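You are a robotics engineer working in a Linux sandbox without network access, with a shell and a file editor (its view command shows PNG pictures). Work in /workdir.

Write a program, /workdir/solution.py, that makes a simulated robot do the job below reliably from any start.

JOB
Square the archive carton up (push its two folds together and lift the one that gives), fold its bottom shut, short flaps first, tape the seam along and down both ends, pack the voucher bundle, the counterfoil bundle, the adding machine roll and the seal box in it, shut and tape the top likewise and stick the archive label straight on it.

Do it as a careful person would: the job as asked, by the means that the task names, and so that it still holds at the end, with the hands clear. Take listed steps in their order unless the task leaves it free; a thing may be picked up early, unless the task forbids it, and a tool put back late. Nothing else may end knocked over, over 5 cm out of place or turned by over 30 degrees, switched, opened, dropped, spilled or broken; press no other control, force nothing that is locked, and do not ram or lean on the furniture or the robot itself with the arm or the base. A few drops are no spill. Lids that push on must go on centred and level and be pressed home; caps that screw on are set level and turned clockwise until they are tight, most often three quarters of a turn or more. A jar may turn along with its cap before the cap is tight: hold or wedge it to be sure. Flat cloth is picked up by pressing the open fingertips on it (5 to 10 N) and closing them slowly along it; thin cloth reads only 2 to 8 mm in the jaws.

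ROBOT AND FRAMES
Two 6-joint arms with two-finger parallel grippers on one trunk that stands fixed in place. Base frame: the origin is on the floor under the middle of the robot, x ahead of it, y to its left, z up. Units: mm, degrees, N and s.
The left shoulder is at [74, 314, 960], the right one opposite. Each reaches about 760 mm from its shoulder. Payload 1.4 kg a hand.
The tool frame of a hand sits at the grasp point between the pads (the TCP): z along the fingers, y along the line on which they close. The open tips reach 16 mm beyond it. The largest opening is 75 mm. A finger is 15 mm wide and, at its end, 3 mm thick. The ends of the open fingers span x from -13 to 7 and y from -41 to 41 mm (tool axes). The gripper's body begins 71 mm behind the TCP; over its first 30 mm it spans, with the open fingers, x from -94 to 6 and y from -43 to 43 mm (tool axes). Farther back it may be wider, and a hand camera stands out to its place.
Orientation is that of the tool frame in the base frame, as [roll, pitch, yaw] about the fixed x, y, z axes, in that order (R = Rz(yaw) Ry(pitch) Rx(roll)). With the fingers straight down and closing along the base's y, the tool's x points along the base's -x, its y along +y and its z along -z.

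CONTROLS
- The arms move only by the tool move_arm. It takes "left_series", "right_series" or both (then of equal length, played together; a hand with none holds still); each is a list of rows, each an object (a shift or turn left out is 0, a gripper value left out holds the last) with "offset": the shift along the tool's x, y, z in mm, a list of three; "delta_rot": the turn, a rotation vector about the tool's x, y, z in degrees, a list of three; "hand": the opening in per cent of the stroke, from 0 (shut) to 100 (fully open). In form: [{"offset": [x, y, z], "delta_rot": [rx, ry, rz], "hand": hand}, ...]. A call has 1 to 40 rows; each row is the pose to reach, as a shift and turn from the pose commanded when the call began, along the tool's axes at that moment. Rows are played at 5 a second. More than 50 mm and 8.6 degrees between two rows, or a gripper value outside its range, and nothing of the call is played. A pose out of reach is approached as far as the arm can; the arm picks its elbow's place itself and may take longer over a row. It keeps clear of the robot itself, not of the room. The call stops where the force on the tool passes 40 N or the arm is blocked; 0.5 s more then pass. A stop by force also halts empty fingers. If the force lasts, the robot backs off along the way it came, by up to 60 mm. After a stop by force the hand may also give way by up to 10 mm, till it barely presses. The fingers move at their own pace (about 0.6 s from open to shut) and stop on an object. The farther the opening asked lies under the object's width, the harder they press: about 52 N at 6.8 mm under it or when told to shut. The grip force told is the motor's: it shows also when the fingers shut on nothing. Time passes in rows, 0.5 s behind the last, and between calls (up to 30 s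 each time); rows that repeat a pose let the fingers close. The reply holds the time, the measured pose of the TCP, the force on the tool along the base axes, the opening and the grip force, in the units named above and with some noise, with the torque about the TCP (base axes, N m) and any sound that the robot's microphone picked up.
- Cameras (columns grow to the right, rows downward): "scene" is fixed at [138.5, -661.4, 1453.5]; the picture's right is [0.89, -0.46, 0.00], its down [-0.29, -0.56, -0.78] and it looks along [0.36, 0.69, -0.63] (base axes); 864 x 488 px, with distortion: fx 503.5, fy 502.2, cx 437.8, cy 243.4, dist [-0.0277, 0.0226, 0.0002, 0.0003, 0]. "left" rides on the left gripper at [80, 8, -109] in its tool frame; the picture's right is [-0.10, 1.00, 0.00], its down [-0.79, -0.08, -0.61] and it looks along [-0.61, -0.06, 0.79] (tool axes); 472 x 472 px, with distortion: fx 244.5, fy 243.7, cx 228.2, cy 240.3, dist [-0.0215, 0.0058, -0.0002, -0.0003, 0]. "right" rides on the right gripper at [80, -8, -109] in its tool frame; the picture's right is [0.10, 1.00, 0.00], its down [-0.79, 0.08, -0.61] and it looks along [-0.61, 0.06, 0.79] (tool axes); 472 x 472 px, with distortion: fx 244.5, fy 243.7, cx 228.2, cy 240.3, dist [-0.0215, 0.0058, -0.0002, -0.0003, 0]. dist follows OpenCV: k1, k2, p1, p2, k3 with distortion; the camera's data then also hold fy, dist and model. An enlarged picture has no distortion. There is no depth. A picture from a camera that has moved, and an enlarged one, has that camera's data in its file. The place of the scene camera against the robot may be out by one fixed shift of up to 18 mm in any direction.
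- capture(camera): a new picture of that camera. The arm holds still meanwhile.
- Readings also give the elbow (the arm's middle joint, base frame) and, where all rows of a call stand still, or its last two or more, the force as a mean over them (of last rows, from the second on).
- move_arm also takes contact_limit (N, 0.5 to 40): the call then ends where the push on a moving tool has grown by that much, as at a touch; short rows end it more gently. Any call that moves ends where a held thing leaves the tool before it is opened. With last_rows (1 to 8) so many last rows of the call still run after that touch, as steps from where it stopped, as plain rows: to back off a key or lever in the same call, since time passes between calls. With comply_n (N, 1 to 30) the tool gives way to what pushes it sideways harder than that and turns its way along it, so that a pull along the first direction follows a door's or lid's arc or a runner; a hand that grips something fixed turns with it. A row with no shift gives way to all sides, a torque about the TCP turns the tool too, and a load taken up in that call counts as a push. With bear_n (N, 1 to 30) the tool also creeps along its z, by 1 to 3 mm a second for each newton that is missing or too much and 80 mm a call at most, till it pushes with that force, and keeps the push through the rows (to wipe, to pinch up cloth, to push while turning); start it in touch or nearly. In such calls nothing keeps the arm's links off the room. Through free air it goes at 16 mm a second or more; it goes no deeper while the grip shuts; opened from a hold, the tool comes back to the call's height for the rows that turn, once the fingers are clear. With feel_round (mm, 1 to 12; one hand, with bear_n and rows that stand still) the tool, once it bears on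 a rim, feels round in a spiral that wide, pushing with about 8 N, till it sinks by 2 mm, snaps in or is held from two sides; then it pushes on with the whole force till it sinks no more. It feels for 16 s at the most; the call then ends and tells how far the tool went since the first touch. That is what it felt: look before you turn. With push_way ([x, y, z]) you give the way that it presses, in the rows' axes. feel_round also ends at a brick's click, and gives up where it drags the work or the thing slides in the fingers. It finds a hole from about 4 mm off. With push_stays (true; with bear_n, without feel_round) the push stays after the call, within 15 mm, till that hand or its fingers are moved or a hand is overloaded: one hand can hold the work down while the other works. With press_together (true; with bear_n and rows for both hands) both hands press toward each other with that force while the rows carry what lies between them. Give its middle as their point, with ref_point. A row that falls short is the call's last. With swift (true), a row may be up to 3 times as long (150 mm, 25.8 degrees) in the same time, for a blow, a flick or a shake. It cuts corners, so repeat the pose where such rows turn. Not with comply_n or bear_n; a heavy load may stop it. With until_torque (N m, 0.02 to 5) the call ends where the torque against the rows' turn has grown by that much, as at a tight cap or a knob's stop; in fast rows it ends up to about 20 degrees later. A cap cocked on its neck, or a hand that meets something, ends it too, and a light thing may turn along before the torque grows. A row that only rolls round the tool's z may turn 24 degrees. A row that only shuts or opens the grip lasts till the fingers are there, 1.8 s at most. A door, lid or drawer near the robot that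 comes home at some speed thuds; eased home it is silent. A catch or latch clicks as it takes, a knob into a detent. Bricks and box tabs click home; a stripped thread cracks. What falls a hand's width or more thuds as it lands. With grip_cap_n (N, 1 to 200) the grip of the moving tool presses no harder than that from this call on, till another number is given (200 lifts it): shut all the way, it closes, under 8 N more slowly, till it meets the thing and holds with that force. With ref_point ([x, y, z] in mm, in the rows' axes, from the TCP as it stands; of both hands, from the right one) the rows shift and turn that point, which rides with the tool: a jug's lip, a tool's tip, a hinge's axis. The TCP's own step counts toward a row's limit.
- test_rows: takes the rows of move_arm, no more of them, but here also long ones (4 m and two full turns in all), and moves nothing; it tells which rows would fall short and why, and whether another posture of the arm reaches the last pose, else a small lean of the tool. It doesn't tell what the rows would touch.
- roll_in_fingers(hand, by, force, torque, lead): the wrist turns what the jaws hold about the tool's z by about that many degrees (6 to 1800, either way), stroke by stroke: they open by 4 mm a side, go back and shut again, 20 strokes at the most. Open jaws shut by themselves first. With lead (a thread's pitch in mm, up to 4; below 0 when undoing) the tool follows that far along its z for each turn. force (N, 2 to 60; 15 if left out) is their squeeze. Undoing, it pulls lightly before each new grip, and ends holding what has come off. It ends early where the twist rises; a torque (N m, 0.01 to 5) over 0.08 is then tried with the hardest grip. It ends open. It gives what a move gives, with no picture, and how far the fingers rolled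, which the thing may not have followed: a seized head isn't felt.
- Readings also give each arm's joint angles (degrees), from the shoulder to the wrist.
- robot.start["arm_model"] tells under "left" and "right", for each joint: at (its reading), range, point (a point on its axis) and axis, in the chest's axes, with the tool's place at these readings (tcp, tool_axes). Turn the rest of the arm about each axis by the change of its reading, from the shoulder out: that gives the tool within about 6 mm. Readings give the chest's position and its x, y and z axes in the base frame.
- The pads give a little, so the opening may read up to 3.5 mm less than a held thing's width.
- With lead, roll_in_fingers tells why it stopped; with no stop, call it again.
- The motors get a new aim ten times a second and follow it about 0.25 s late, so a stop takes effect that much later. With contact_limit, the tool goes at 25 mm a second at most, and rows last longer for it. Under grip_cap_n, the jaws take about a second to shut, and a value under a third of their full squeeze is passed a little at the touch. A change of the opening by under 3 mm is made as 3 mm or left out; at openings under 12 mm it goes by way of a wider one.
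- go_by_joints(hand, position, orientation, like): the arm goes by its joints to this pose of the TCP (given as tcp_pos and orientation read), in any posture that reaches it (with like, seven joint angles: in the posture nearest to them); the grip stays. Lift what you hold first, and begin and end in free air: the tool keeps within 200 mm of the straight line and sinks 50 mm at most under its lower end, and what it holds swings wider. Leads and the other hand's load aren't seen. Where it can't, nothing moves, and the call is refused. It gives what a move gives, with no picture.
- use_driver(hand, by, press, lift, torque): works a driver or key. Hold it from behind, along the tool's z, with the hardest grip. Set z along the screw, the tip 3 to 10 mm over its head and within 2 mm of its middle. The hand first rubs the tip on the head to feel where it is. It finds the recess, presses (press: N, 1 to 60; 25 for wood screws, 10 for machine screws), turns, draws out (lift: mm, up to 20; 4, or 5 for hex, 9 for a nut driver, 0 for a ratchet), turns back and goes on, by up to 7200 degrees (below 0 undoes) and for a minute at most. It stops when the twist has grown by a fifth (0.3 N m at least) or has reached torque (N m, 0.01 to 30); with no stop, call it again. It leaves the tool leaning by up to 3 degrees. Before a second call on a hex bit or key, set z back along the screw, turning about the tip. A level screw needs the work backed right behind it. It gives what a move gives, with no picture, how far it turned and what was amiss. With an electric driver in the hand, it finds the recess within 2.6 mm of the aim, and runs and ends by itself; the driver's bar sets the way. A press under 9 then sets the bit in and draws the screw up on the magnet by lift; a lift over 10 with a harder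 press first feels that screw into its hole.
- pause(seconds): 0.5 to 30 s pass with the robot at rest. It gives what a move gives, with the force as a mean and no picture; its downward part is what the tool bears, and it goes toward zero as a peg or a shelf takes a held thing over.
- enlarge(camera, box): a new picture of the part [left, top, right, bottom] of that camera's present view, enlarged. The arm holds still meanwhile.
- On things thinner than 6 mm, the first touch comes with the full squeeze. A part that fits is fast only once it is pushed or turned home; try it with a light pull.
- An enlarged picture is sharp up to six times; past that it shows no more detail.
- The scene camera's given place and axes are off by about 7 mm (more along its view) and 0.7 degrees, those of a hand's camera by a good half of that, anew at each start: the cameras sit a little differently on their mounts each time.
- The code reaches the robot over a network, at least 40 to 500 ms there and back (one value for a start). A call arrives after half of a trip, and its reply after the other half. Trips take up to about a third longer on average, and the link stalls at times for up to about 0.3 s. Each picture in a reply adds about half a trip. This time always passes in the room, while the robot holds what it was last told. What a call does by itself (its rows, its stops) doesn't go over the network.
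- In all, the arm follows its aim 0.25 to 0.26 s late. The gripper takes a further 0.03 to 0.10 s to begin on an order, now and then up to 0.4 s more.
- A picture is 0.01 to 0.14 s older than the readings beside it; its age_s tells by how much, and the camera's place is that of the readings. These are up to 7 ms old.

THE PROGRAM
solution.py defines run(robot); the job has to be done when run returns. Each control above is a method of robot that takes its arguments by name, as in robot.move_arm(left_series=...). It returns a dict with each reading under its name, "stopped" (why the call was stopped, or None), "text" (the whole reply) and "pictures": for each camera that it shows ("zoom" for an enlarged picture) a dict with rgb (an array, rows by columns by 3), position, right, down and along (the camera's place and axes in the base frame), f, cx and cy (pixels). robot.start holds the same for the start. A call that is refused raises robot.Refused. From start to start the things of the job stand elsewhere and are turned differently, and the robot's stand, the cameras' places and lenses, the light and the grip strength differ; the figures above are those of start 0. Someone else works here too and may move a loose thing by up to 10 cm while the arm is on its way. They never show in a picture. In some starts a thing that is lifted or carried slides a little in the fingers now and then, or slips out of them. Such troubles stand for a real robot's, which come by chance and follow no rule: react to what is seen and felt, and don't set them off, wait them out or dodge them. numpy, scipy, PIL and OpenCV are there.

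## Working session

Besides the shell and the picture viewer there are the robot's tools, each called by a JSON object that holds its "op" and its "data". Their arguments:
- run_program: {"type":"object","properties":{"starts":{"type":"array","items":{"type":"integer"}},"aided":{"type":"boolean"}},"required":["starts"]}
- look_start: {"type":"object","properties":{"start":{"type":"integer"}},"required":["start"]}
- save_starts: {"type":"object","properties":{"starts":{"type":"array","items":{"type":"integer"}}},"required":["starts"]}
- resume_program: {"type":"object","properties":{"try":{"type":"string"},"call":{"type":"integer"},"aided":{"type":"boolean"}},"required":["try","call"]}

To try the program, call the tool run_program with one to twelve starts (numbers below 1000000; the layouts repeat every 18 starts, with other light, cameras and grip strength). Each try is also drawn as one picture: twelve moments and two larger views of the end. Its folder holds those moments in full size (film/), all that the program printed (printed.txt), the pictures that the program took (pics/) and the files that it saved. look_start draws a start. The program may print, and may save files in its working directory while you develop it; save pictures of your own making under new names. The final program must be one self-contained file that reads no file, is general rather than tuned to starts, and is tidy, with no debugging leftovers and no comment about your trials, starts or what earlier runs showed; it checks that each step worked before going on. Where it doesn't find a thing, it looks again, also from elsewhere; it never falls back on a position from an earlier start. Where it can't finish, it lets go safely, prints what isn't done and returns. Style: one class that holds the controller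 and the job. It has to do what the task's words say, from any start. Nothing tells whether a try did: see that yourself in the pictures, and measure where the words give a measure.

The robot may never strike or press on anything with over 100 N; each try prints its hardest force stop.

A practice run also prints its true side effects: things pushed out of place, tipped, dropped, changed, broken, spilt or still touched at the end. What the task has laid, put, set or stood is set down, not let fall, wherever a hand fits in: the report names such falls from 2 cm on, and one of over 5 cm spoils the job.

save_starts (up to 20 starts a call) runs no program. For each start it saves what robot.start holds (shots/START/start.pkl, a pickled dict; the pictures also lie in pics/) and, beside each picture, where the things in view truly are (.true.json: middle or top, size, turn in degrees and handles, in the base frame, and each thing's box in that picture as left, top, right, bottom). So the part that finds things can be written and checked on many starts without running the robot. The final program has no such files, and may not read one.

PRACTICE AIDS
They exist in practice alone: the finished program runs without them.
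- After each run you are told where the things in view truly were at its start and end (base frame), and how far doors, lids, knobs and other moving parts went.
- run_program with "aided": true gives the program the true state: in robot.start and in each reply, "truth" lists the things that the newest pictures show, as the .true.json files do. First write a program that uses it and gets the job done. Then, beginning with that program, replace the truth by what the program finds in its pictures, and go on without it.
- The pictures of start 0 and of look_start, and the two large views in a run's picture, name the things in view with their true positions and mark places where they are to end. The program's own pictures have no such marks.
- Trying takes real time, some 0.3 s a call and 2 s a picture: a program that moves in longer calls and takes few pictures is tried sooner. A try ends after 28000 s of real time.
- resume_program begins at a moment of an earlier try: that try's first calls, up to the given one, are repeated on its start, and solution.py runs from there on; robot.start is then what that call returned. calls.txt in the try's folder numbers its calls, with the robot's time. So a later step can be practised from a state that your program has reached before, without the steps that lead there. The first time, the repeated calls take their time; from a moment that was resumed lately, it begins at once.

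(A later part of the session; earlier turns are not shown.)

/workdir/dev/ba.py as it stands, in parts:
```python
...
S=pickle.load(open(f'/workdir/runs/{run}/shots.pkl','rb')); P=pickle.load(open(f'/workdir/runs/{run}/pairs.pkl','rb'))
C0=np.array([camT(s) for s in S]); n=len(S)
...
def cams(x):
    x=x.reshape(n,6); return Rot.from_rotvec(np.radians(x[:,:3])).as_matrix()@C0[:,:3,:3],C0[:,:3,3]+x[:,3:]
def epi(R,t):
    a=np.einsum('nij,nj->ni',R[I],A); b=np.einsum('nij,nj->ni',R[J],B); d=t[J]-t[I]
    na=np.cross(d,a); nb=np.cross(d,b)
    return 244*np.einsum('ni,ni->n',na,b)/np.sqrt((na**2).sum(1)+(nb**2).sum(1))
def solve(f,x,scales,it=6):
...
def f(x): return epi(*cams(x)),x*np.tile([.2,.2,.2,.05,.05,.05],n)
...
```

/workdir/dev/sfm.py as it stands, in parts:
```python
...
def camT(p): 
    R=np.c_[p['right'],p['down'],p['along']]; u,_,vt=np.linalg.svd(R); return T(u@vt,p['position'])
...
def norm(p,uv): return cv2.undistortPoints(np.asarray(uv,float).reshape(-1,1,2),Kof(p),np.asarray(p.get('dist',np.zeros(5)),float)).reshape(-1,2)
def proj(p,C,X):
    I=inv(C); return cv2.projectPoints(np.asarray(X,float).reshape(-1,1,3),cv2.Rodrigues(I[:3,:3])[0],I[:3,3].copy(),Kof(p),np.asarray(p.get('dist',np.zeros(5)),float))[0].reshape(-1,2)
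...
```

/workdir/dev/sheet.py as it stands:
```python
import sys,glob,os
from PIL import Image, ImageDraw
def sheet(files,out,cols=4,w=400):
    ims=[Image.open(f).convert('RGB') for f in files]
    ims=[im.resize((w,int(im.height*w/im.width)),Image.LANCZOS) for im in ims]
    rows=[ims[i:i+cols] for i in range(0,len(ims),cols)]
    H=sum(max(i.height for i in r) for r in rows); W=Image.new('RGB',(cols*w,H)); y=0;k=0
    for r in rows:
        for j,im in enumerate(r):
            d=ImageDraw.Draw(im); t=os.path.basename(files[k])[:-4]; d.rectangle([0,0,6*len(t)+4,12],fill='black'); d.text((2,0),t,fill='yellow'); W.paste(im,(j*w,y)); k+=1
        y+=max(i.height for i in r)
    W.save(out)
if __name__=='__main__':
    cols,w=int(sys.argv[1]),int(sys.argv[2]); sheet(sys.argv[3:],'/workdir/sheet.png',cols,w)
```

```bash
cd /workdir/dev
cat > kin.py <<'EOF'
import numpy as np, cv2
from scipy.spatial.transform import Rotation as Rot
def rpy(o): return Rot.from_euler('xyz',o,degrees=True).as_matrix()
def rv(v): return cv2.Rodrigues(np.radians(np.asarray(v,float)))[0]
def logr(R):
    v=np.array([R[2,1]-R[1,2],R[0,2]-R[2,0],R[1,0]-R[0,1]])/2; s=np.linalg.norm(v); c=(np.trace(R)-1)/2
    if c<-0.99: return np.degrees(Rot.from_matrix(R).as_rotvec())
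    return np.degrees(v*(np.arctan2(s,c)/s if s>1e-12 else 1))
def T(R,p):
    M=np.eye(4); M[:3,:3]=R; M[:3,3]=p; return M
def inv(M):
    R=M[:3,:3].T; return T(R,-R@M[:3,3])
def cross(a,b): return np.array([a[1]*b[2]-a[2]*b[1],a[2]*b[0]-a[0]*b[2],a[0]*b[1]-a[1]*b[0]])
def small(v): return T(rv(v[:3]),v[3:])
FLEX=np.array([0,.06,.08,.3,.6,0])
class Arm:
    def __init__(s,start,side):
        m=start['arm_model'][side]; k=[0,1,3,4,5,6]
        C=np.array(start['chest position'])
        s.at=np.array(m['at'])[k]; s.rng=np.array(m['range'])[k]
        s.pt=np.array(m['point'])[k]+C; s.ax=np.array(m['axis'])[k]; s.ax/=np.linalg.norm(s.ax,axis=1)[:,None]
        R=np.array(m['tool_axes']).T; u,_,vt=np.linalg.svd(R)
        s.M=T(u@vt,np.array(m['tcp'])+C); s.off=np.zeros(6); s.mount=np.eye(4)
    def frames(s,q):
        G=np.eye(4); out=[]
        for i in range(6):
            R=rv(s.ax[i]*(q[i]-s.at[i])); G=G@T(R,s.pt[i]-R@s.pt[i]); out.append(G)
        return out
    def fk(s,q): return s.frames(q)[-1]@s.M
    def tau(a,q):
        G=a.frames(q); P=lambda i,p:G[i][:3,:3]@p+G[i][:3,3]
        ms=[(1,(a.pt[1]+a.pt[2])/2,1.5),(2,(a.pt[2]+a.pt[3])/2,1.0),(3,(a.pt[3]+a.pt[4])/2,.45),(4,a.pt[5],.4),(5,a.pt[5]+a.M[:3,2]*50,.7)]
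        t=np.zeros(6); mom=np.zeros(3); mass=0
        for l,p,m in ms[::-1]:
            mom=mom+m*P(l,p); mass+=m
            t[l]=cross((mom-mass*P(l,a.pt[l]))/1000,[0,0,-9.81])@(G[l][:3,:3]@a.ax[l])
        return t
    def bend(s,q): return s.off+FLEX*s.tau(q)
    def true(s,q,read): return s.fk(q+s.bend(q))@inv(s.fk(q))@read
EOF
cat > cal.py <<'EOF'
src=open('ba.py').read().split('def f(x)')[0]; exec(src)
st=pickle.load(open(f'/workdir/runs/{run}/state.pkl','rb')); arm=st[0]['arm']
np.set_printoptions(suppress=True,linewidth=170,precision=2)
for s in S:
    h=s['cam']
    if h!='scene': s['q2']=s['q'][h]+FLEX*arm[h].tau(s['q'][h]); s['rest']=inv(arm[h].fk(s['q'][h]))@camT(s)
def model(x):
    out=[]
    for s,C in zip(S,C0):
        h=s['cam']
        if h=='scene': out.append(C@small(x[:6])); continue
        y=x[6:18] if h=='left' else x[18:]
        out.append(arm[h].fk(s['q2']+y[6:])@s['rest']@small(y[:6]))
    out=np.array(out); return out[:,:3,:3],out[:,:3,3]
one=np.r_[[.25]*3,[2.5]*3,[2,1,1,2,2,3]]; sg=np.r_[[.7]*3,[10]*3,one,one]
x=solve(lambda x:(epi(*model(x)),3*x/sg),np.zeros(len(sg)),[10,2,1],3)
print(x.reshape(-1,6))
pickle.dump(x,open('/workdir/dev/cal16.pkl','wb'))
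R,t=model(x)
def box(c,sz):
    c=np.array(c,float);h=np.array(sz)/2
    return np.array([c+h*[a,b,1] for a,b in((-1,-1),(1,-1),(1,1),(-1,1))])
polys=[box((413,-400,837),(114,76,0)),box((480,-160,761),(244,220,3.5)),box((480,25,758),(236,150,3.5)),box((495,-470,756),(280,330,12))]
ims=[]
for k in [0,1,3,7,10,23]:
    im=cv2.resize(S[k]['rgb'],None,fx=2,fy=2,interpolation=cv2.INTER_CUBIC); C=T(R[k],t[k])
    for P_ in polys:
        X=np.concatenate([np.linspace(P_[i],P_[(i+1)%4],30) for i in range(4)]); ok=((X-t[k])@R[k][:,2])>50
        for u in proj(S[k],C,X)[ok]:
            if abs(u).max()<2000: cv2.circle(im,(int(round(u[0]*2+.5)),int(round(u[1]*2+.5))),1,(255,0,255),-1)
    ims.append(im[:500,:944] if k else im[150:650,600:1544])
cv2.imwrite('/workdir/sheet.png',np.vstack([np.hstack(ims[i:i+2]) for i in(0,2,4)])[:,:,::-1])
EOF
python3 cal.py 006_start16
```

```text
10 0.3346175447143362 0.9114257490945011
2 0.3316714392073231 0.9116139046991862
1 0.3307677955290342 0.9116139046991862
[[-0.41 -0.69 -1.44 -2.89  2.25  8.04]
 [ 0.42  0.1   0.12 -1.58  0.07 -0.15]
 [-2.03  0.18 -0.09  2.22 -1.82  2.02]
 [-0.1  -0.25 -0.16 -2.69 -0.79  3.97]
 [ 0.87 -0.23  0.17 -1.56 -1.41 -3.97]]
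```

View /workdir/sheet.png

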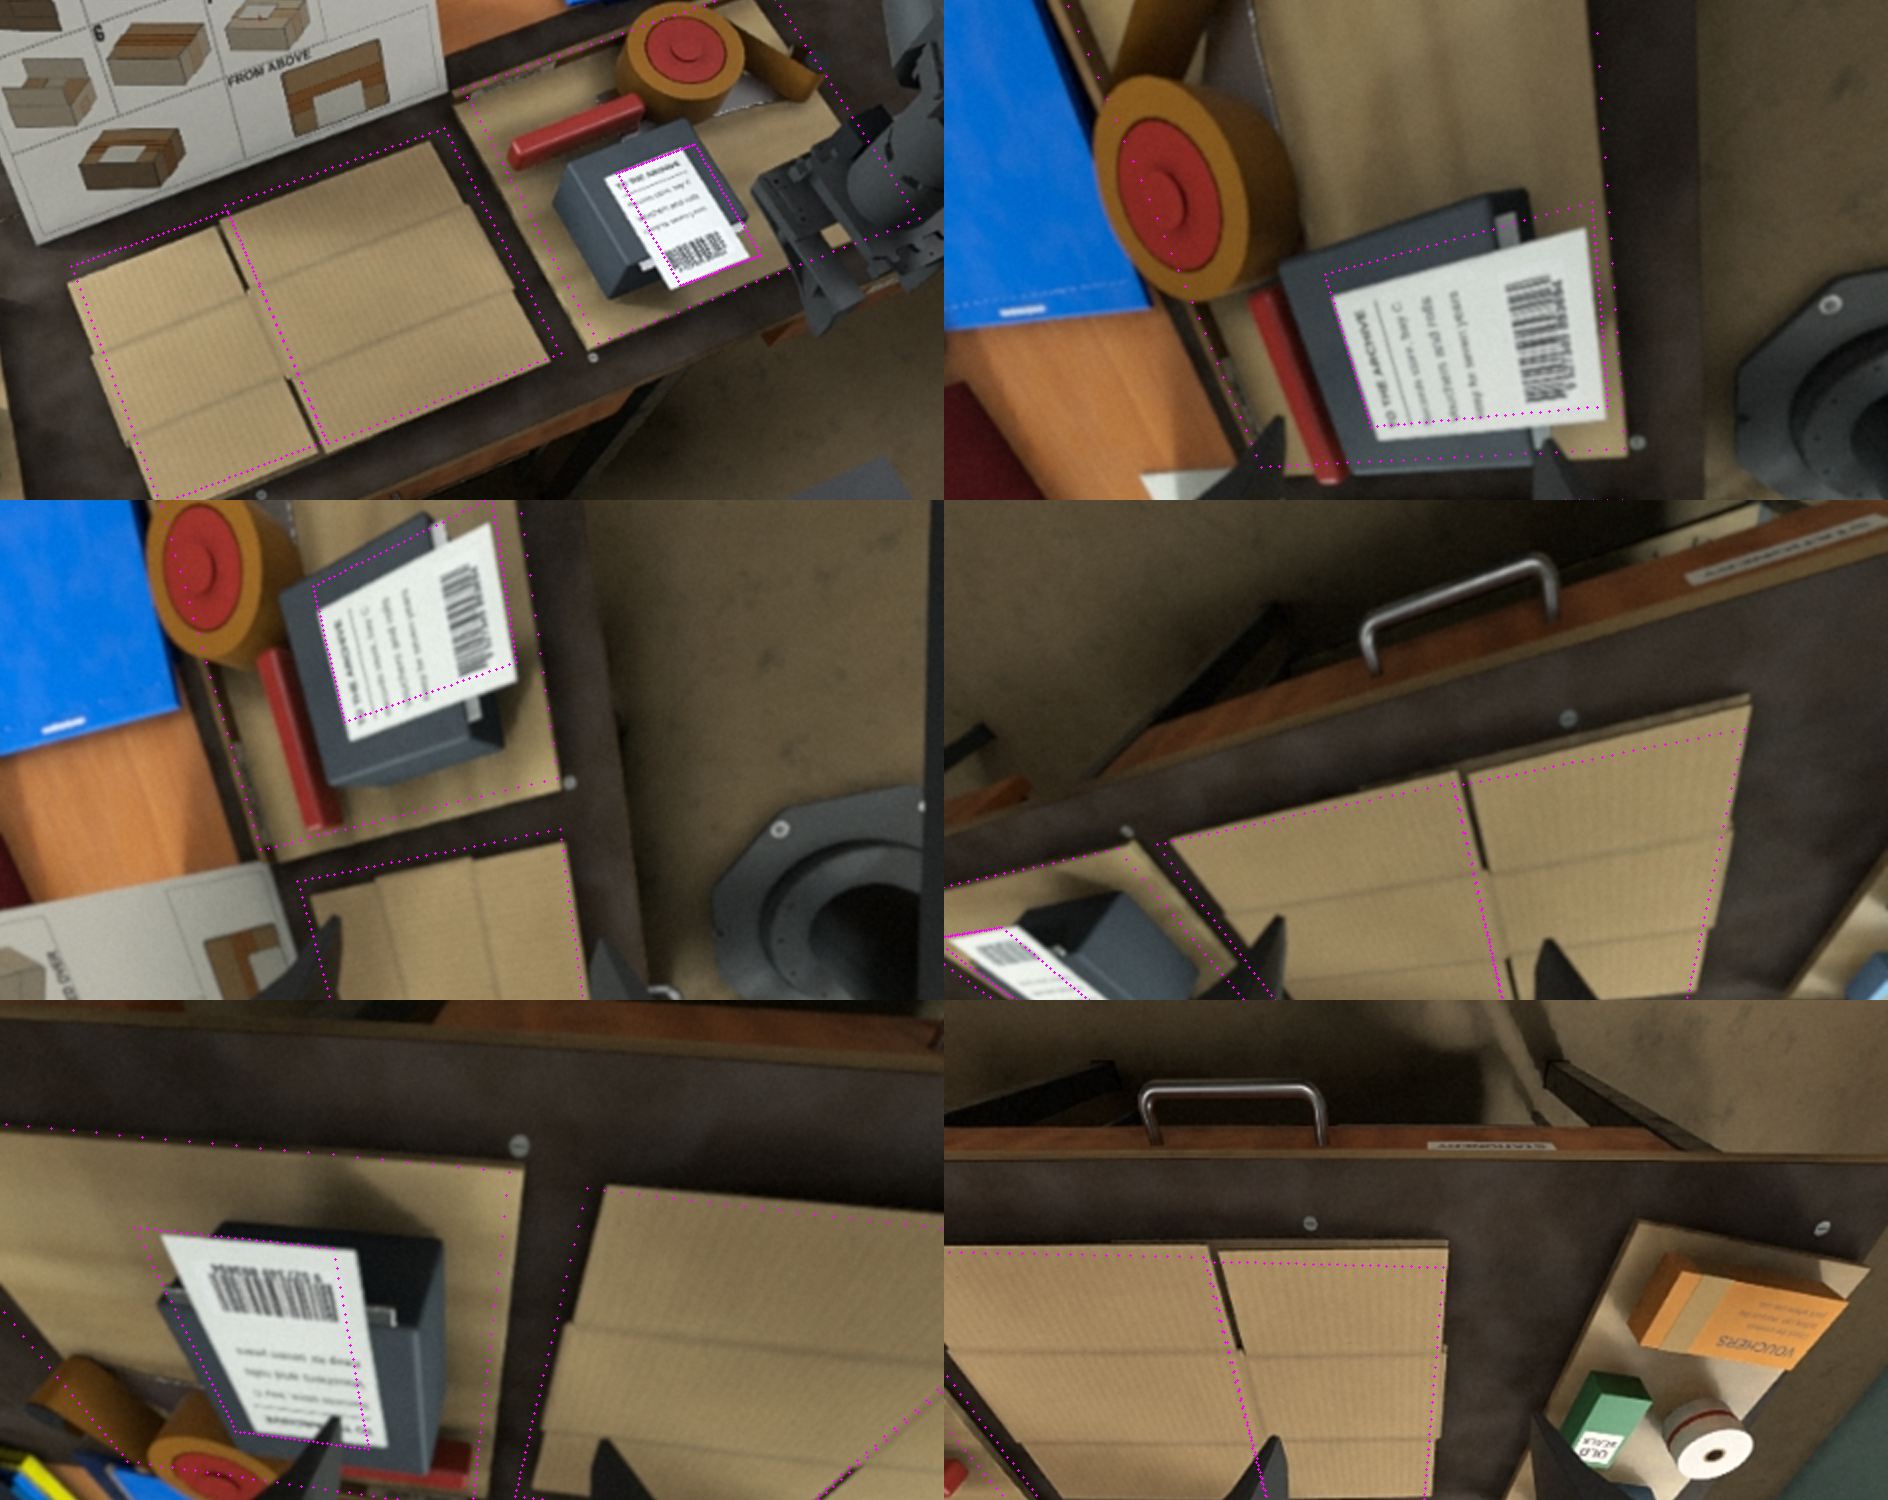

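```bash
cd /workdir/dev; cat > vis.py <<'EOF'
import numpy as np, cv2
from kin import *
from scipy.ndimage import map_coordinates
def unit(v):
    v=np.asarray(v,float); return v/np.linalg.norm(v)
def camT(p):
    R=np.c_[p['right'],p['down'],p['along']]; u,_,vt=np.linalg.svd(R); return T(u@vt,p['position'])
def proj(p,X):
    C=p['C']; Y=(np.asarray(X,float).reshape(-1,3)-C[:3,3])@C[:3,:3]; z=np.maximum(Y[:,2],1e-3); x=np.clip(Y[:,0]/z,-3,3); y=np.clip(Y[:,1]/z,-3,3)
    k1,k2,p1,p2,_=p.get('dist',np.zeros(5)); r=x*x+y*y; g=1+k1*r+k2*r*r
    return np.c_[p['cx']+p['f']*(x*g+2*p1*x*y+p2*(r+2*x*x)),p['cy']+p.get('fy',p['f'])*(y*g+p1*(r+2*y*y)+2*p2*x*y)]
def rays(p,uv):
    K=np.array([[p['f'],0,p['cx']],[0,p.get('fy',p['f']),p['cy']],[0,0,1.]])
    n=cv2.undistortPoints(np.asarray(uv,float).reshape(-1,1,2),K,np.asarray(p.get('dist',np.zeros(5)),float)).reshape(-1,2)
    d=np.c_[n,np.ones(len(n))]@p['C'][:3,:3].T; return d/np.linalg.norm(d,axis=1)[:,None]
def onz(p,uv,z):
    d=rays(p,uv); o=p['C'][:3,3]; return o+d*((z-o[2])/d[:,2])[:,None]
def tri(obs):
    A=np.zeros((3,3)); b=np.zeros(3)
    for p,uv in obs:
        d=rays(p,uv)[0]; P=np.eye(3)-np.outer(d,d); A+=P; b+=P@p['C'][:3,3]
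    X=np.linalg.solve(A,b); return X,[np.linalg.norm(proj(p,X)[0]-uv).round(1) for p,uv in obs]
def ortho(p,O,U,V,res=1.):
    """picture of the plane patch O + a U + b V"""
    nu,nv=int(np.linalg.norm(U)/res),int(np.linalg.norm(V)/res)
    a,b=np.meshgrid(np.arange(nu)*res,np.arange(nv)*res)
    X=np.asarray(O,float)+a[...,None]*unit(U)+b[...,None]*unit(V); uv=proj(p,X).reshape(nv,nu,2).astype(np.float32)
    return cv2.remap(p['rgb'],uv[...,0],uv[...,1],cv2.INTER_CUBIC)
def draw(p,polys,k=2,closed=True,col=(255,0,255)):
    im=cv2.resize(p['rgb'],None,fx=k,fy=k,interpolation=cv2.INTER_CUBIC)
    for P_ in polys:
        P_=np.asarray(P_,float).reshape(-1,3)
        X=np.concatenate([np.linspace(P_[i],P_[(i+1)%len(P_)],30) for i in range(len(P_))]); ok=((X-p['C'][:3,3])@p['C'][:3,2])>20
        for u in proj(p,X)[ok]:
            if abs(u).max()<2000: cv2.circle(im,(int(round(u[0]*k+(k-1)/2)),int(round(u[1]*k+(k-1)/2))),1 if len(P_)>1 else 3,col,-1)
    return im
def show(ims,cols=2,out='/workdir/sheet.png',w=None):
    if w: ims=[cv2.resize(i,(w,int(i.shape[0]*w/i.shape[1])),interpolation=cv2.INTER_AREA) for i in ims]
    H=max(i.shape[0] for i in ims); W=max(i.shape[1] for i in ims)
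    ims=[np.pad(i,((0,H-i.shape[0]),(0,W-i.shape[1]),(0,0))) for i in ims]
    while len(ims)%cols: ims.append(ims[0]*0)
    cv2.imwrite(out,np.vstack([np.hstack(ims[i:i+cols]) for i in range(0,len(ims),cols)])[:,:,::-1])
def fit_edges(views,model,x,sig,ranges=(8,4,2.5),step=6):
    """model(x): array n,2,3 of segments with the bright side on the left seen from above"""
    x=np.array(x,float); x0=x.copy(); S0=model(x); ts=[(i,t) for i,s in enumerate(S0) for t in np.linspace(.1,.9,max(2,int(np.linalg.norm(s[1]-s[0])/step)))]
    I=np.array([a for a,_ in ts]); t=np.array([b for _,b in ts])[:,None]
    def pts(x,dt=0): S=model(x); return S[I,0]*(1-t-dt)+S[I,1]*(t+dt)
    for rg in ranges:
        obs=[]
        for p in views:
            g=cv2.GaussianBlur(p['rgb'].astype(np.float32).mean(2),(0,0),.7); u=proj(p,pts(x)); d=proj(p,pts(x,.01))-u; d/=np.linalg.norm(d,axis=1)[:,None]+1e-9; n=np.c_[d[:,1],-d[:,0]]
            ok=(u[:,0]>10)&(u[:,0]<g.shape[1]-10)&(u[:,1]>10)&(u[:,1]<(g.shape[0]-10 if p['cam']=='scene' else 210))
            k=np.arange(-rg,rg+.01,.25); q=u[:,None]+n[:,None]*k[None,:,None]
            pr=map_coordinates(g,[q[...,1],q[...,0]],order=1); gr=np.gradient(pr,axis=1)*4; gr=cv2.GaussianBlur(gr,(9,1),2); b=gr.argmax(1); ok&=(gr.max(1)>10)&(b>0)&(b<len(k)-1)
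            obs.append((ok,u+n*k[b][:,None],n))
        def res(x):
            X=pts(x); return np.concatenate([((proj(p,X)-e)*n).sum(1)[ok] for p,(ok,e,n) in zip(views,obs)])
        for it in range(4):
            r=res(x); w=1/(1+(r/(rg/4))**2); J=np.array([(res(x+1e-3*e)-r)/1e-3 for e in np.eye(len(x))]).T
            x=x-np.linalg.solve((J*w[:,None]).T@J+np.diag(1/np.array(sig)**2),J.T@(w*r)+(x-x0)/np.array(sig)**2)
    return x,len(r),np.median(abs(r))
EOF
cat > cal2.py <<'EOF'
import pickle,sys
from vis import *
np.set_printoptions(suppress=True,linewidth=170,precision=1)
run='006_start16'
S=pickle.load(open(f'/workdir/runs/{run}/shots.pkl','rb')); arm=pickle.load(open(f'/workdir/runs/{run}/state.pkl','rb'))[0]['arm']; x=pickle.load(open('cal16.pkl','rb'))
for s in S:
    h=s['cam']
    if h=='scene': s['C']=camT(s)@small(x[:6]); continue
    y=x[6:18] if h=='left' else x[18:]; arm[h].off=y[6:]; s['C']=arm[h].true(s['q'][h],camT(s))@small(y[:6])
def rect(x):
    R=rv([0,0,x[3]]); c=np.array([[-1,-1,0],[1,-1,0],[1,1,0],[-1,1,0]])*[x[4]/2,x[5]/2,0]@R.T+x[:3]; return np.array([[c[i],c[(i+1)%4]] for i in range(4)])
def carton(x):
    R=rv([0,0,x[3]]); w,l,w2=x[4:7]; P=np.array([[-w,-50,0],[-w,-l,0],[-w,-l,0],[-47,-l,0],[47,-l,0],[w,-l,0],[w,-l,0],[w,-50,0],[w2,100,-5],[47,100,-5],[-47,100,-5],[-w2,100,-5]]); P[:,1]+=10
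    return (P@R.T+x[:3]).reshape(-1,2,3)
for h in('left','right'):
    V=[s for s in S if s['cam']==h]
    if h=='right': print(h,'label',fit_edges(V,rect,[413,-392,837,0,114,76],[50]*6))
    print(h,'carton',fit_edges(V,carton,[480,-4,762,0,122,268,122],[50]*7))
EOF
python3 cal2.py
```

```text
left carton (array([472.1,  -4.1, 756.2,   1.6, 121. , 262. , 117.9]), 583, np.float64(0.47762673947599454))
right label (array([ 415.6, -391.3,  832.4,    1.5,  113.6,   76.3]), 285, np.float64(0.46582571642887616))
right carton (array([470.5,  -4.7, 758.4,   1.2, 119.2, 263.3, 139.6]), 986, np.float64(0.4740017816037012))
```

```bash
cd /workdir/dev; cat > cal3.py <<'EOF'
exec(open('cal2.py').read().split("for h in('left','right')")[0])
from scipy.optimize import least_squares
np.set_printoptions(precision=2)
Rf,tf=pickle.load(open(f'/workdir/runs/{run}/cams.pkl','rb'))
# bring free solution near the model one
tm=np.array([s['C'][:3,3] for s in S]); Ra=rv(np.mean([logr(s['C'][:3,:3]@R.T) for s,R in zip(S,Rf)],0))
for s,R,t in zip(S,Rf,tf): s['C']=T(Ra@R,Ra@(t-tf.mean(0))+tm.mean(0))
def world(x):
    segs=np.concatenate([rect([413,-400,837.2,0,114,76]),carton([480,-10,762.5,0,122,266.5,119])[[0,1,2,3]],rect([495,-470,762,0,280,330])[[1,2,3]],
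      (rect([0,0,762,0,280,160])[[0,2,3]].reshape(-1,3)@rv([0,0,-9]).T+[495,266,0]).reshape(-1,2,3)])
    c=np.array([450,-100,770]); return (segs-c)@rv(x[:3]).T*(1+x[6]/100)+c+x[3:6]
x,n,m=fit_edges(S,world,[0,0,1.5,-5,6,-4,0],[50]*7,ranges=(6,4,2.5,2)); print(x,n,m)
c=np.array([450,-100,770]); R=rv(x[:3])
for s in S: s['C']=T(R.T@s['C'][:3,:3],R.T@(s['C'][:3,3]-c-x[3:6])/(1+x[6]/100)+c)
pickle.dump([s['C'] for s in S],open('true16.pkl','wb'))
print('scene',logr(camT(S[0])[:3,:3].T@S[0]['C'][:3,:3]),S[0]['C'][:3,3]-S[0]['position'])
for h in('left','right'):
    V=[s for s in S if s['cam']==h]; a=arm[h]
    for s in V:
        E=s['C']@inv(camT(s))@s['read'][h]
    for terms in (['off'],['off','basep'],['off','basep','baser'],['off','flex'],['off','len'],['off','basep','flex']):
        def res(y):
            r=[]; d=dict(zip(terms,y[6:].reshape(-1,6)))
            for s in V:
                q=s['q'][h]; dq=d['off']+(FLEX+d.get('flex',0)*.3)*a.tau(q)
                B=T(np.eye(3),a.pt[1]+d.get('basep',np.zeros(6))[:3]*3)@T(rv(d.get('baser',np.zeros(6))[:3]),np.zeros(3))@T(np.eye(3),-a.pt[1])
                G=a.frames(q+dq); C=B@G[-1]@a.M@inv(a.fk(q))@camT(s)@small(y[:6]*[.2,.2,.2,1.5,1.5,1.5])
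                if 'len' in d:
                    for k in (1,2,3): C[:3,3]+=G[k][:3,:3]@unit(a.pt[k+1]-a.pt[k])*d['len'][k]*3
                r+=list(logr(C[:3,:3]@s['C'][:3,:3].T)*8)+list(C[:3,3]-s['C'][:3,3])
            return np.r_[r,y*.4]
        o=least_squares(res,np.zeros(6+6*len(terms))); print(h,terms,'rms',o.fun[:6*len(V)].reshape(-1,6).std(0),'\n',o.x.reshape(-1,6))
EOF
python3 cal3.py
```

```text
[-0.02  1.12  1.35 -5.91  8.92 -4.34 -0.55] 3678 0.2547692207465858
scene [ 0.43 -0.66 -0.1 ] [-5.65 -0.4  -7.49]
left ['off'] rms [2.65 0.73 1.37 1.13 2.15 2.17] 
 [[ 1.69  0.53 -0.24 -0.33  0.22  2.28]
 [-0.9   0.71 -2.24  2.86 -1.56  1.56]]
left ['off', 'basep'] rms [2.39 0.97 1.3  0.61 0.56 1.  ] 
 [[ 1.4   0.65  0.   -1.1   0.58 -0.18]
 [-0.46 -0.57 -0.54  2.43 -1.52  1.99]
 [ 3.01  0.53 -0.81  0.    0.    0.  ]]
left ['off', 'basep', 'baser'] rms [0.52 0.66 1.   0.57 0.53 0.54] 
 [[ 2.31  0.38  0.13 -0.9   0.54 -0.06]
 [-0.19  0.1  -0.38  2.43 -1.81  2.03]
 [ 3.31  0.59 -0.91 -0.    0.   -0.  ]
 [ 0.08 -1.05  0.38  0.    0.    0.  ]]
left ['off', 'flex'] rms [2.44 0.59 1.34 1.09 2.16 1.52] 
 [[ 1.83  0.38 -0.24 -0.28  0.3   1.92]
 [-0.87  1.01 -6.89  3.09 -1.47  1.62]
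 [ 0.   -0.08  2.79 -2.13 -2.97  0.  ]]
left ['off', 'len'] rms [2.64 0.75 1.41 0.86 1.98 1.29] 
 [[ 1.63  0.53 -0.25 -0.29 -1.3   3.39]
 [-0.96  0.09 -1.17  2.43 -1.58  1.5 ]
 [-0.    0.39  1.82 -1.28  0.    0.  ]]
left ['off', 'basep', 'flex'] rms [1.99 1.04 1.21 0.6  0.54 0.93] 
 [[ 1.61  0.63  0.13 -1.09  0.69 -0.37]
 [-0.39 -0.39 -1.31  2.35 -1.43  2.09]
 [ 2.93  0.69 -0.83 -0.   -0.   -0.  ]
 [-0.   -0.04  0.43  0.08 -3.14  0.  ]]
right ['off'] rms [3.06 0.93 1.72 1.08 1.52 1.06] 
 [[-1.5  -0.79 -1.37 -1.8   0.19  0.08]
 [-0.2  -1.07  1.03 -2.34 -0.94 -3.73]]
right ['off', 'basep'] rms [2.94 1.05 1.64 0.74 0.74 0.94] 
 [[-1.52 -0.69 -1.44 -2.25 -0.28  1.44]
 [-0.46 -0.56 -0.57 -1.29 -1.   -3.93]
 [-1.7   0.2  -0.95  0.    0.    0.  ]]
right ['off', 'basep', 'baser'] rms [0.82 0.76 1.06 0.54 0.66 0.52] 
 [[-0.44 -0.64 -0.65 -2.28 -0.18  1.65]
 [-0.23  0.3  -0.08 -1.62 -1.35 -3.87]
 [-1.26 -0.09 -0.62  0.   -0.    0.  ]
 [ 0.1  -1.31 -0.15  0.    0.    0.  ]]
right ['off', 'flex'] rms [2.2  1.17 1.47 1.18 1.49 1.02] 
 [[-1.61 -0.91 -1.21 -1.72  0.38 -0.24]
 [-0.23 -0.84  1.75 -2.45 -1.09 -3.79]
 [ 0.   -0.07 -0.41 -0.04 -3.77  0.  ]]
right ['off', 'len'] rms [3.05 0.92 1.7  0.93 1.37 0.86] 
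 [[-1.48 -0.71 -1.47 -1.67  0.55 -0.57]
 [-0.24 -0.85  0.14 -1.69 -0.95 -3.74]
 [-0.   -0.62 -0.98  1.04  0.    0.  ]]
right ['off', 'basep', 'flex'] rms [2.14 0.84 1.41 0.75 0.66 0.87] 
 [[-1.68 -0.86 -1.29 -2.17 -0.15  1.25]
 [-0.51 -0.16 -0.85 -1.29 -1.17 -4.02]
 [-1.87  0.2  -1.03  0.   -0.   -0.  ]
 [ 0.   -0.12  0.09 -0.08 -3.96  0.  ]]
```

```bash
cd /workdir/dev; sed -i 's/\[0,0,1.5,-5,6,-4,0\],\[50\]\*7/[0,0,1.5,-5,6,-4,0],[50,1e-3,50,50,50,50,50]/; s/for terms in (\[.off.\],.*$/for terms in (["off","basep","baser"],["off","basep"],):/' cal3.py; cat >> cal3.py <<'EOF'
    y=o.x; CAL=globals().setdefault('CAL',{}); CAL[h]=dict(mount=small(y[:6]*[.2,.2,.2,1.5,1.5,1.5]),off=y[6:12],base=y[12:15]*3)
CAL['scene']=inv(camT(S[0]))@S[0]['C']
pickle.dump(CAL,open('cal_16.pkl','wb'))
ims=[draw(S[k],list(world(np.zeros(7))))[(150 if k==0 else 0):,(600 if k==0 else 0):][:480,:944] for k in [0,3,10,23]]
show(ims,w=700)
EOF
python3 cal3.py
```

```text
[-0.15  0.    1.36 -5.73  8.93 -3.76 -0.54] 3191 0.4235685607833348
scene [-0.65 -0.37 -0.21] [13.95 -2.9  -0.88]
left ['off', 'basep', 'baser'] rms [0.52 0.66 1.   0.56 0.53 0.55] 
 [[ 2.31  0.38  0.13 -0.89  0.59 -0.11]
 [-0.14  0.09 -0.45  2.51 -1.81  2.02]
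 [ 4.51  0.42  1.43 -0.    0.   -0.  ]
 [ 0.23  0.07  0.43  0.    0.    0.  ]]
left ['off', 'basep'] rms [0.6  0.7  1.02 0.56 0.57 0.77] 
 [[ 2.42  0.49  0.23 -0.9   0.48  0.12]
 [-0.61  0.21 -0.46  2.49 -1.65  1.94]
 [ 4.42  0.15  1.53  0.    0.    0.  ]]
right ['off', 'basep', 'baser'] rms [0.83 0.75 1.06 0.55 0.66 0.52] 
 [[-0.44 -0.64 -0.65 -2.28 -0.16  1.64]
 [-0.21  0.29 -0.14 -1.55 -1.35 -3.87]
 [-0.07 -0.24  1.32 -0.   -0.    0.  ]
 [ 0.23 -0.19 -0.18  0.    0.    0.  ]]
right ['off', 'basep'] rms [0.95 0.85 1.1  0.56 0.7  0.67] 
 [[-0.68 -0.52 -0.66 -2.34 -0.16  1.67]
 [-0.37  0.06 -0.18 -1.5  -1.45 -3.79]
 [-0.04 -0.34  1.32  0.    0.    0.  ]]
```

View /workdir/sheet.png

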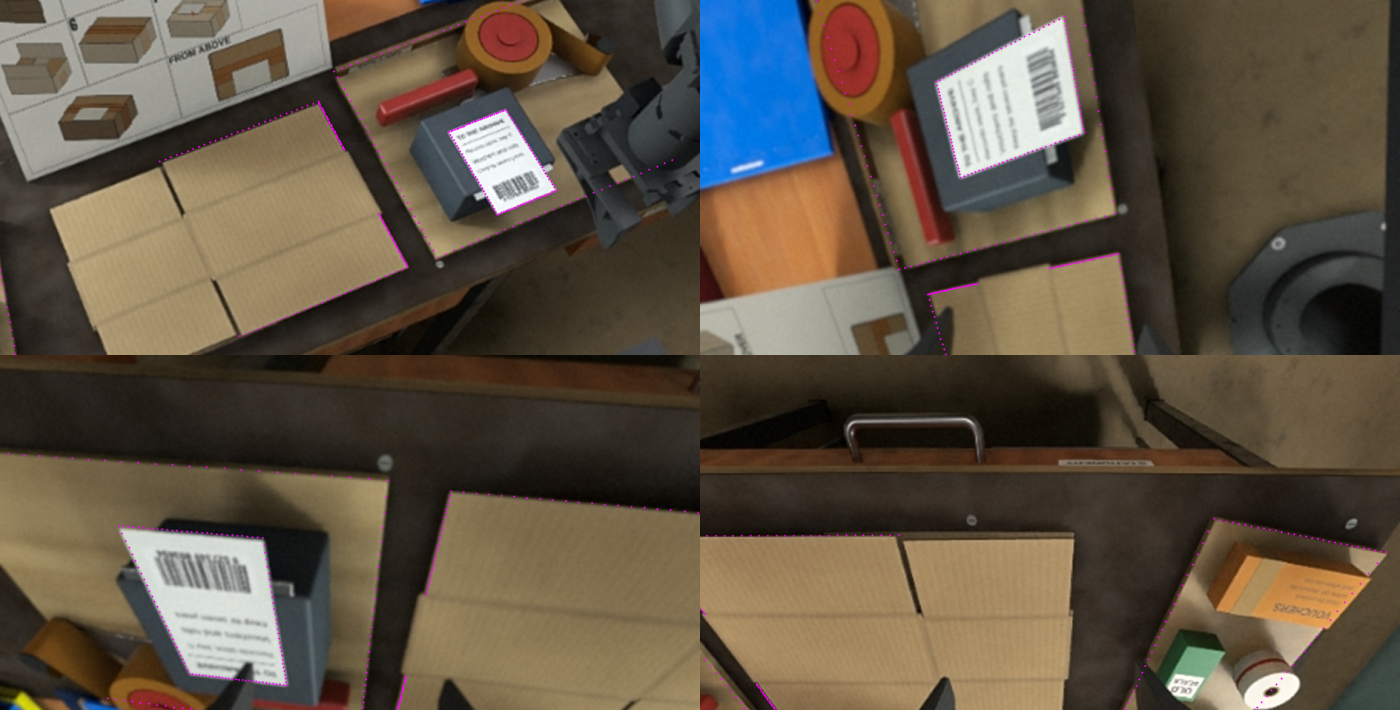

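```bash
cd /workdir/dev
python3 - <<'EOF'
s=open('kin.py').read()
s=s.replace("s.off=np.zeros(6); s.mount=np.eye(4)","s.off=np.zeros(6); s.mount=np.eye(4); s.base=np.zeros(3)")
s=s.replace("    def true(s,q,read): return s.fk(q+s.bend(q))@inv(s.fk(q))@read\n",'''    def true(s,q,read): return T(np.eye(3),s.base)@s.fk(q+s.bend(q))@inv(s.fk(q))@read
    def ik(arm,M,q0=None,it=40):
        """motor angles for the true pose M"""
        q=np.array([0,30,70,60,90,0.] if q0 is None else q0,float); P=M[:3,3]-arm.base
        for k in range(it):
            if k<2 or k%3==0: b=arm.bend(q)
            G=arm.frames(q+b); F=G[-1]@arm.M
            e=np.r_[P-F[:3,3],np.radians(logr(M[:3,:3]@F[:3,:3].T))*200]
            if np.linalg.norm(e)<0.05: break
            J=np.zeros((6,6))
            for i in range(6):
                a=G[i][:3,:3]@arm.ax[i]; p=G[i][:3,:3]@arm.pt[i]+G[i][:3,3]
                J[:3,i]=cross(a,F[:3,3]-p); J[3:,i]=a*200
            dq=np.degrees(np.linalg.solve(J.T@J+4*np.eye(6),J.T@e)); dq*=min(1,25/np.abs(dq).max())
            q=np.clip(q+dq,arm.rng[:,0],arm.rng[:,1])
        return q,np.linalg.norm(e)
    def fkt(s,q): return T(np.eye(3),s.base)@s.fk(q+s.bend(q))
    def margin(s,q): return min((q-s.rng[:,0]).min(),(s.rng[:,1]-q).min())
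''')
open('kin.py','w').write(s)
EOF
cat > base.py <<'EOF'
import numpy as np, pickle, os, sys, time, copy
from kin import *
from vis import *
np.set_printoptions(suppress=True,linewidth=170,precision=1)
SIDES=('left','right')
V=lambda *a: np.array(a,float)
def pose(p,z=(0,0,-1),x=(-1,0,0)):
    z=unit(z); x=np.asarray(x,float); x=unit(x-z*(x@z)); return T(np.c_[x,np.cross(z,x),z],np.asarray(p,float))
def tip(p,z=(0,0,-1),x=(-1,0,0),at=(0,0,16)):
    M=pose(p,z,x); M[:3,3]-=M[:3,:3]@np.array(at,float); return M
def shift(M,d):
    M=M.copy(); M[:3,3]+=d; return M
def local(M,d): return shift(M,M[:3,:3]@np.array(d,float))
def at(M,p): return np.asarray(p,float)@M[:3,:3].T+M[:3,3]
def turn(M,v,about=None):
    c=M[:3,3] if about is None else np.asarray(about,float); R=rv(np.asarray(v,float))
    return T(R,c-R@c)@M
def blend(A,B,t):
    return T(A[:3,:3]@rv(logr(A[:3,:3].T@B[:3,:3])*t),A[:3,3]*(1-t)+B[:3,3]*t)
def gap(A,B):
    return np.linalg.norm(A[:3,3]-B[:3,3]),np.linalg.norm(logr(A[:3,:3].T@B[:3,:3]))
def load(run): return pickle.load(open(f'/workdir/runs/{run}/shots.pkl','rb'))
class Ctl:
    def __init__(s,robot,resume=None,cal=16):
        s.robot=robot; s.n=0; s.logf=open('log.txt','w'); s.truth={}; s.shots=[]
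        if resume:
            d=pickle.load(open(f'/workdir/runs/{resume[0]}/state.pkl','rb'))
            s.__dict__.update(d[resume[1]]); s.hist={k:v for k,v in d.items() if k<=resume[1]}
            s.take(robot.start)
        else:
            s.hist={}
            s.arm={h:Arm(robot.start,h) for h in SIDES}; s.scene=np.eye(4)
            if cal is not None:
                C=pickle.load(open(f'/workdir/dev/cal_{cal}.pkl','rb')); s.scene=C['scene']
                for h in SIDES: s.arm[h].__dict__.update(C[h])
            s.read={}; s.q={}; s.force={}; s.open={}; s.torque={}; s.pos={}; s.squeeze={}; s.aim={}; s.goal={}; s.qg={}
            s.take(robot.start)
            for h in SIDES: s.sync(h)
    def sync(s,h): s.qg[h]=s.arm[h].ik(s.pos[h],s.q[h])[0]; s.aim[h]=s.arm[h].fk(s.qg[h]); s.goal[h]=s.pos[h].copy()
    def log(s,*a):
        print(f'[{s.n} t={s.t:.0f}]',*a,file=s.logf,flush=True)
    def save(s):
        s.hist[s.n]=copy.deepcopy({k:v for k,v in s.__dict__.items() if k not in('robot','logf','hist','shots')})
    def close(s):
        s.save(); pickle.dump(s.hist,open('state.pkl','wb')); pickle.dump(s.shots,open('shots.pkl','wb')); s.log('END')
    def take(s,r):
        for h in SIDES:
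            if h+'_tcp_pos' in r:
                s.read[h]=T(rpy(r[h+'_orientation']),r[h+'_tcp_pos']); s.q[h]=np.array(r[h+'_joint angles'])[[0,1,3,4,5,6]]
                s.force[h]=np.array(r.get(h+'_mean force',r[h+'_wrist_force'])); s.open[h]=r[h+'_opening']; s.torque[h]=np.array(r[h+'_wrist_torque']); s.squeeze[h]=r[h+'_finger_force']
                s.pos[h]=s.arm[h].true(s.q[h],s.read[h])
        s.t=r.get('time',getattr(s,'t',0))
        for t in r.get('truth',[]): s.truth[t['name'].replace('archive carton ','')]=dict(t,n=s.n)
    def call(s,name,**kw):
        s.save()
        r=getattr(s.robot,name)(**kw); s.n+=1; s.take(r)
        extra=[l for l in r['text'].split('\n') if not l.startswith(('left_','right_','time','chest','left joints','right joints','taken')) and 'times; it has' not in l]
        if r['stopped'] or extra: s.log(name,'STOP' if r['stopped'] else '',extra or r['stopped'])
        return r
    def status(s,tag='',hs=SIDES):
        for h in ([hs] if isinstance(hs,str) else hs):
            s.log(tag,h[0],'p',s.pos[h][:3,3],'lag',s.goal[h][:3,3]-s.pos[h][:3,3],round(gap(s.goal[h],s.pos[h])[1],1),'F',s.force[h],'op',s.open[h],'q',s.q[h].round().astype(int))
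    def shot(s,cam,box=None,tag=''):
        r=s.call('capture',camera=cam) if box is None else s.call('enlarge',camera=cam,box=[int(b) for b in box])
        p=dict(r['pictures'][cam if box is None else 'zoom']); p.update(cam=cam,n=s.n,tag=tag,read=copy.deepcopy(s.read),pos=copy.deepcopy(s.pos),q=copy.deepcopy(s.q),truth=r.get('truth'),open=dict(s.open))
        p['C']=camT(p)@s.scene if cam=='scene' else s.arm[cam].true(s.q[cam],camT(p))@s.arm[cam].mount
        s.shots.append(p)
        from PIL import Image
        Image.fromarray(p['rgb']).save(f's{s.n:03d}_{cam}{"_"+tag if tag else ""}.png')
        return p
    def zoom(s,X,r,tag=''):
        p=dict(s.scenecam()); u=proj(p,X)[0]; k=p['f']*r/np.linalg.norm(p['C'][:3,3]-X)
        return s.shot('scene',[max(0,u[0]-k),max(0,u[1]-k*.7),min(864,u[0]+k),min(488,u[1]+k*.7)],tag)
    def scenecam(s):
        if not hasattr(s,'sc'): s.sc={k:v for k,v in s.shot('scene').items() if k!='rgb'}
        return s.sc
    def move(s,left=None,right=None,speed=200,spin=40,hand=None,hold=0,**kw):
        """left/right: a true pose or list of waypoints (same count for both)"""
        way={h:(list(w) if isinstance(w,list) else [w]) for h,w in zip(SIDES,(left,right)) if w is not None}
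        n=max(len(w) for w in way.values())
        for w in way.values(): w+= [w[-1]]*(n-len(w))
        rows={h:[] for h in way}; last={h:s.goal[h] for h in way}
        for i in range(n):
            k=max(1,int(np.ceil(max(max(gap(last[h],way[h][i])[0]/min(speed/5,46),gap(last[h],way[h][i])[1]/min(spin/5,8)) for h in way)-1e-6)))
            for h in way:
                rows[h]+=[blend(last[h],way[h][i],(j+1)/k) for j in range(k)]; last[h]=way[h][i]
        for h in way: rows[h]+=[last[h]]*hold
        qs={}
        for h in way:
            q=s.qg[h]; qs[h]=[]; worst=0
            for M in rows[h]:
                q,e=s.arm[h].ik(M,q); qs[h].append(q); worst=max(worst,e)
            if worst>1: s.log('OUT OF REACH',h,round(worst,1),q.round())
        N=len(rows[h]); parts=int(np.ceil(N/40)); step=int(np.ceil(N/parts))
        for a in range(0,N,step):
            arg={}
            for h in way:
                I=inv(s.aim[h]); ser=[]
                for q in qs[h][a:a+step]:
                    D=I@s.arm[h].fk(q); row={'offset':D[:3,3].round(3).tolist(),'delta_rot':logr(D[:3,:3]).round(4).tolist()}
                    if hand and h in hand: row['hand']=float(hand[h])
                    ser.append(row)
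                arg[h+'_series']=ser
            r=s.call('move_arm',**arg,**kw)
            for h in way:
                if r['stopped']: s.sync(h)
                else: s.qg[h]=qs[h][a:a+step][-1]; s.aim[h]=s.arm[h].fk(s.qg[h]); s.goal[h]=s.arm[h].fkt(s.qg[h])
            if r['stopped']: break
        return r
    def jpath(s,h,M,n=6,frm=None):
        a=s.arm[h]; q0=s.qg[h] if frm is None else a.ik(frm,s.qg[h])[0]; q1,e=a.ik(M,q0)
        if e>1: q1,e=a.ik(M)
        if e>1: s.log('unreachable',h,M[:3,3],round(e,1),q1.round())
        return [a.fkt(q0+(q1-q0)*(i+1)/n) for i in range(n)]
    def go(s,left=None,right=None,**kw):
        return s.move(left=None if left is None else s.jpath('left',left),right=None if right is None else s.jpath('right',right),**kw)
    def settle(s,*hs):
        g={h:s.goal[h].copy() for h in hs}
        for h in hs: s.sync(h)
        s.move(**g)
    def grip(s,h,v,**kw):
        return s.call('move_arm',**{h+'_series':[{'hand':float(v)}]},**kw)
    def angles(s,tag=''):
        t=s.truth.get('archive carton',{})
        s.log(tag,'carton',t.get('centre'),t.get('yaw'),t.get('tilt'),t.get('n'),' '.join(k.replace(' flap','').replace(' bottom','B').replace(' top','T').replace(' wall','W')+'=%d'%v['now']+('' if v['n']==s.n else '?') for k,v in sorted(s.truth.items()) if 'now' in v and 'drawer' not in k))
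    def look(s,X,cam,up,h):
        """tool pose which puts the hand camera at cam, with X in the upper middle of its picture"""
        z=unit(np.asarray(X,float)-cam); x=np.asarray(up,float); x=unit(x-z*(x@z))
        M=pose((0,0,0),z,x)@T(rv([0,14,0]),np.zeros(3)); M[:3,3]=cam-M[:3,:3]@V(80,0,-109); return M
EOF
cat > ../solution.py <<'EOF'
import sys
sys.path.insert(0,'/workdir/dev')
from base import *
def run(robot):
    c=Ctl(robot)
    try:
        cam=c.scenecam()['C'][:3,3]
        P=V(470,-130,900); d=unit(P-cam); z=unit(np.cross(d,[0,1,0])); z*=np.sign(z[0]); z=unit(np.cross(np.cross(d,V(1,.6,0)),d))
        for k,x in enumerate([-d,np.cross(d,z),-np.cross(d,z)]):
            M=pose(P,z,x); c.go(right=M); c.status('', 'right')
            c.zoom(at(M,(-30,0,-90)),190,f'open{k}')
            if k==0: c.grip('right',0); c.zoom(at(M,(-30,0,-90)),190,'shut'); c.grip('right',100)
        c.go(right=pose((330,-330,980)))
        for cp,X,up in [((500,-450,1080),(570,-480,790),(-1,0,0)),((520,-560,1000),(570,-580,790),(-1,0,0)),((440,-640,930),(560,-600,790),(-1,0,1))]:
            c.go(right=c.look(X,V(*cp),up,'right')); c.status('','right'); c.shot('right'); c.shot('right',[100,0,372,272])
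    finally: c.close()
EOF
```

```text
(no output)
```

{"op": "run_program", "data": {"starts": [16], "aided": true}}

```text
start 16: the program ran to its end; ended at 27 s after 20 calls; force stops 3, the hardest at 62 N; side effects: none; picture: runs/007_start16/film.png
truly, at the start (base frame, mm): archive carton middle [480.0, -10.0, 752.0], turned -90.0 degrees; voucher bundle middle [394.0, 282.0, 776.0], turned -99.0 degrees; archive carton inside top [440.0, -10.0, 828.0], turned -90.0 degrees; counterfoil bundle middle [590.0, 251.0, 774.0], turned -99.0 degrees; adding machine roll middle [499.0, 310.0, 781.0], turned -99.0 degrees; seal box middle [485.0, 223.0, 777.0], turned -99.0 degrees; archive label middle [413.0, -400.0, 837.0], turned -90.0 degrees; label feeder middle [439.0, -400.0, 799.0], turned -90.0 degrees; tape board middle [495.0, -470.0, 764.0], turned -90.0 degrees; red tape gun middle [559.0, -472.0, 791.0], turned -90.0 degrees; archive carton right bottom flap middle [400.0, -195.0, 754.0], turned to -0.0 degrees (shut 90.0, open 0.0); archive carton back bottom flap middle [396.0, -160.0, 761.0], turned to 0.0 degrees (shut 90.0, open 0.0); goods board middle [495.0, 266.0, 764.0], turned -99.0 degrees; archive carton back wall middle [480.0, -160.0, 761.0], turned to 178.0 degrees (shut 90.0, open 0.0)
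truly, at the end (base frame, mm): archive carton middle [480.0, -10.0, 752.0], turned -90.0 degrees; voucher bundle middle [394.0, 282.0, 776.0], turned -99.0 degrees; archive carton inside top [440.0, -10.0, 828.0], turned -90.0 degrees; counterfoil bundle middle [590.0, 251.0, 774.0], turned -99.0 degrees; adding machine roll middle [499.0, 310.0, 781.0], turned -99.0 degrees; seal box middle [485.0, 223.0, 777.0], turned -99.0 degrees; archive label middle [413.0, -400.0, 837.0], turned -90.0 degrees; red tape gun middle [559.0, -472.0, 791.0], turned -89.0 degrees; tape board middle [495.0, -470.0, 764.0], turned -90.0 degrees; label feeder middle [439.0, -400.0, 799.0], turned -90.0 degrees; cleaning drawer middle [464.0, -850.0, 637.0], slid to 0.0 (shut 0.0, open 270.0); manila folder cover middle [826.0, -620.0, 759.0], turned to -0.0 degrees (shut 0.0, open 182.0); manila folder middle [830.0, -608.0, 757.0], turned -97.0 degrees; navy folder cover middle [827.0, -648.0, 754.0], turned to -0.0 degrees (shut 0.0, open 182.0); navy folder middle [832.0, -635.0, 752.0], turned -97.0 degrees; white-clipped folder cover middle [839.0, -607.0, 766.0], turned to -0.0 degrees (shut 0.0, open 182.0)
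truly, parts that move: archive carton right bottom flap turns from 90 (shut) to 0 (open) degrees: -0 at the start, -0 to -0 on the way, -0 at the end; archive carton back bottom flap turns from 90 (shut) to 0 (open) degrees: 0 at the start, 0 to 0 on the way, 0 at the end; archive carton back wall turns from 90 (shut) to 0 (open) degrees: 178 at the start, 178 to 178 on the way, 178 at the end; archive carton back top flap turns from 90 (shut) to 0 (open) degrees: 0 at the start, 0 to 0 on the way, 0 at the end; archive carton front bottom flap turns from 90 (shut) to 0 (open) degrees: 0 at the start, 0 to 0 on the way, 0 at the end; manila folder cover turns from 0 (shut) to 182 (open) degrees: -0 at the start, -0 to -0 on the way, -0 at the end; white-clipped folder cover turns from 0 (shut) to 182 (open) degrees: -0 at the start, -0 to -0 on the way, -0 at the end; archive carton right top flap turns from 90 (shut) to 0 (open) degrees: -0 at the start, -0 to -0 on the way, -0 at the end
```

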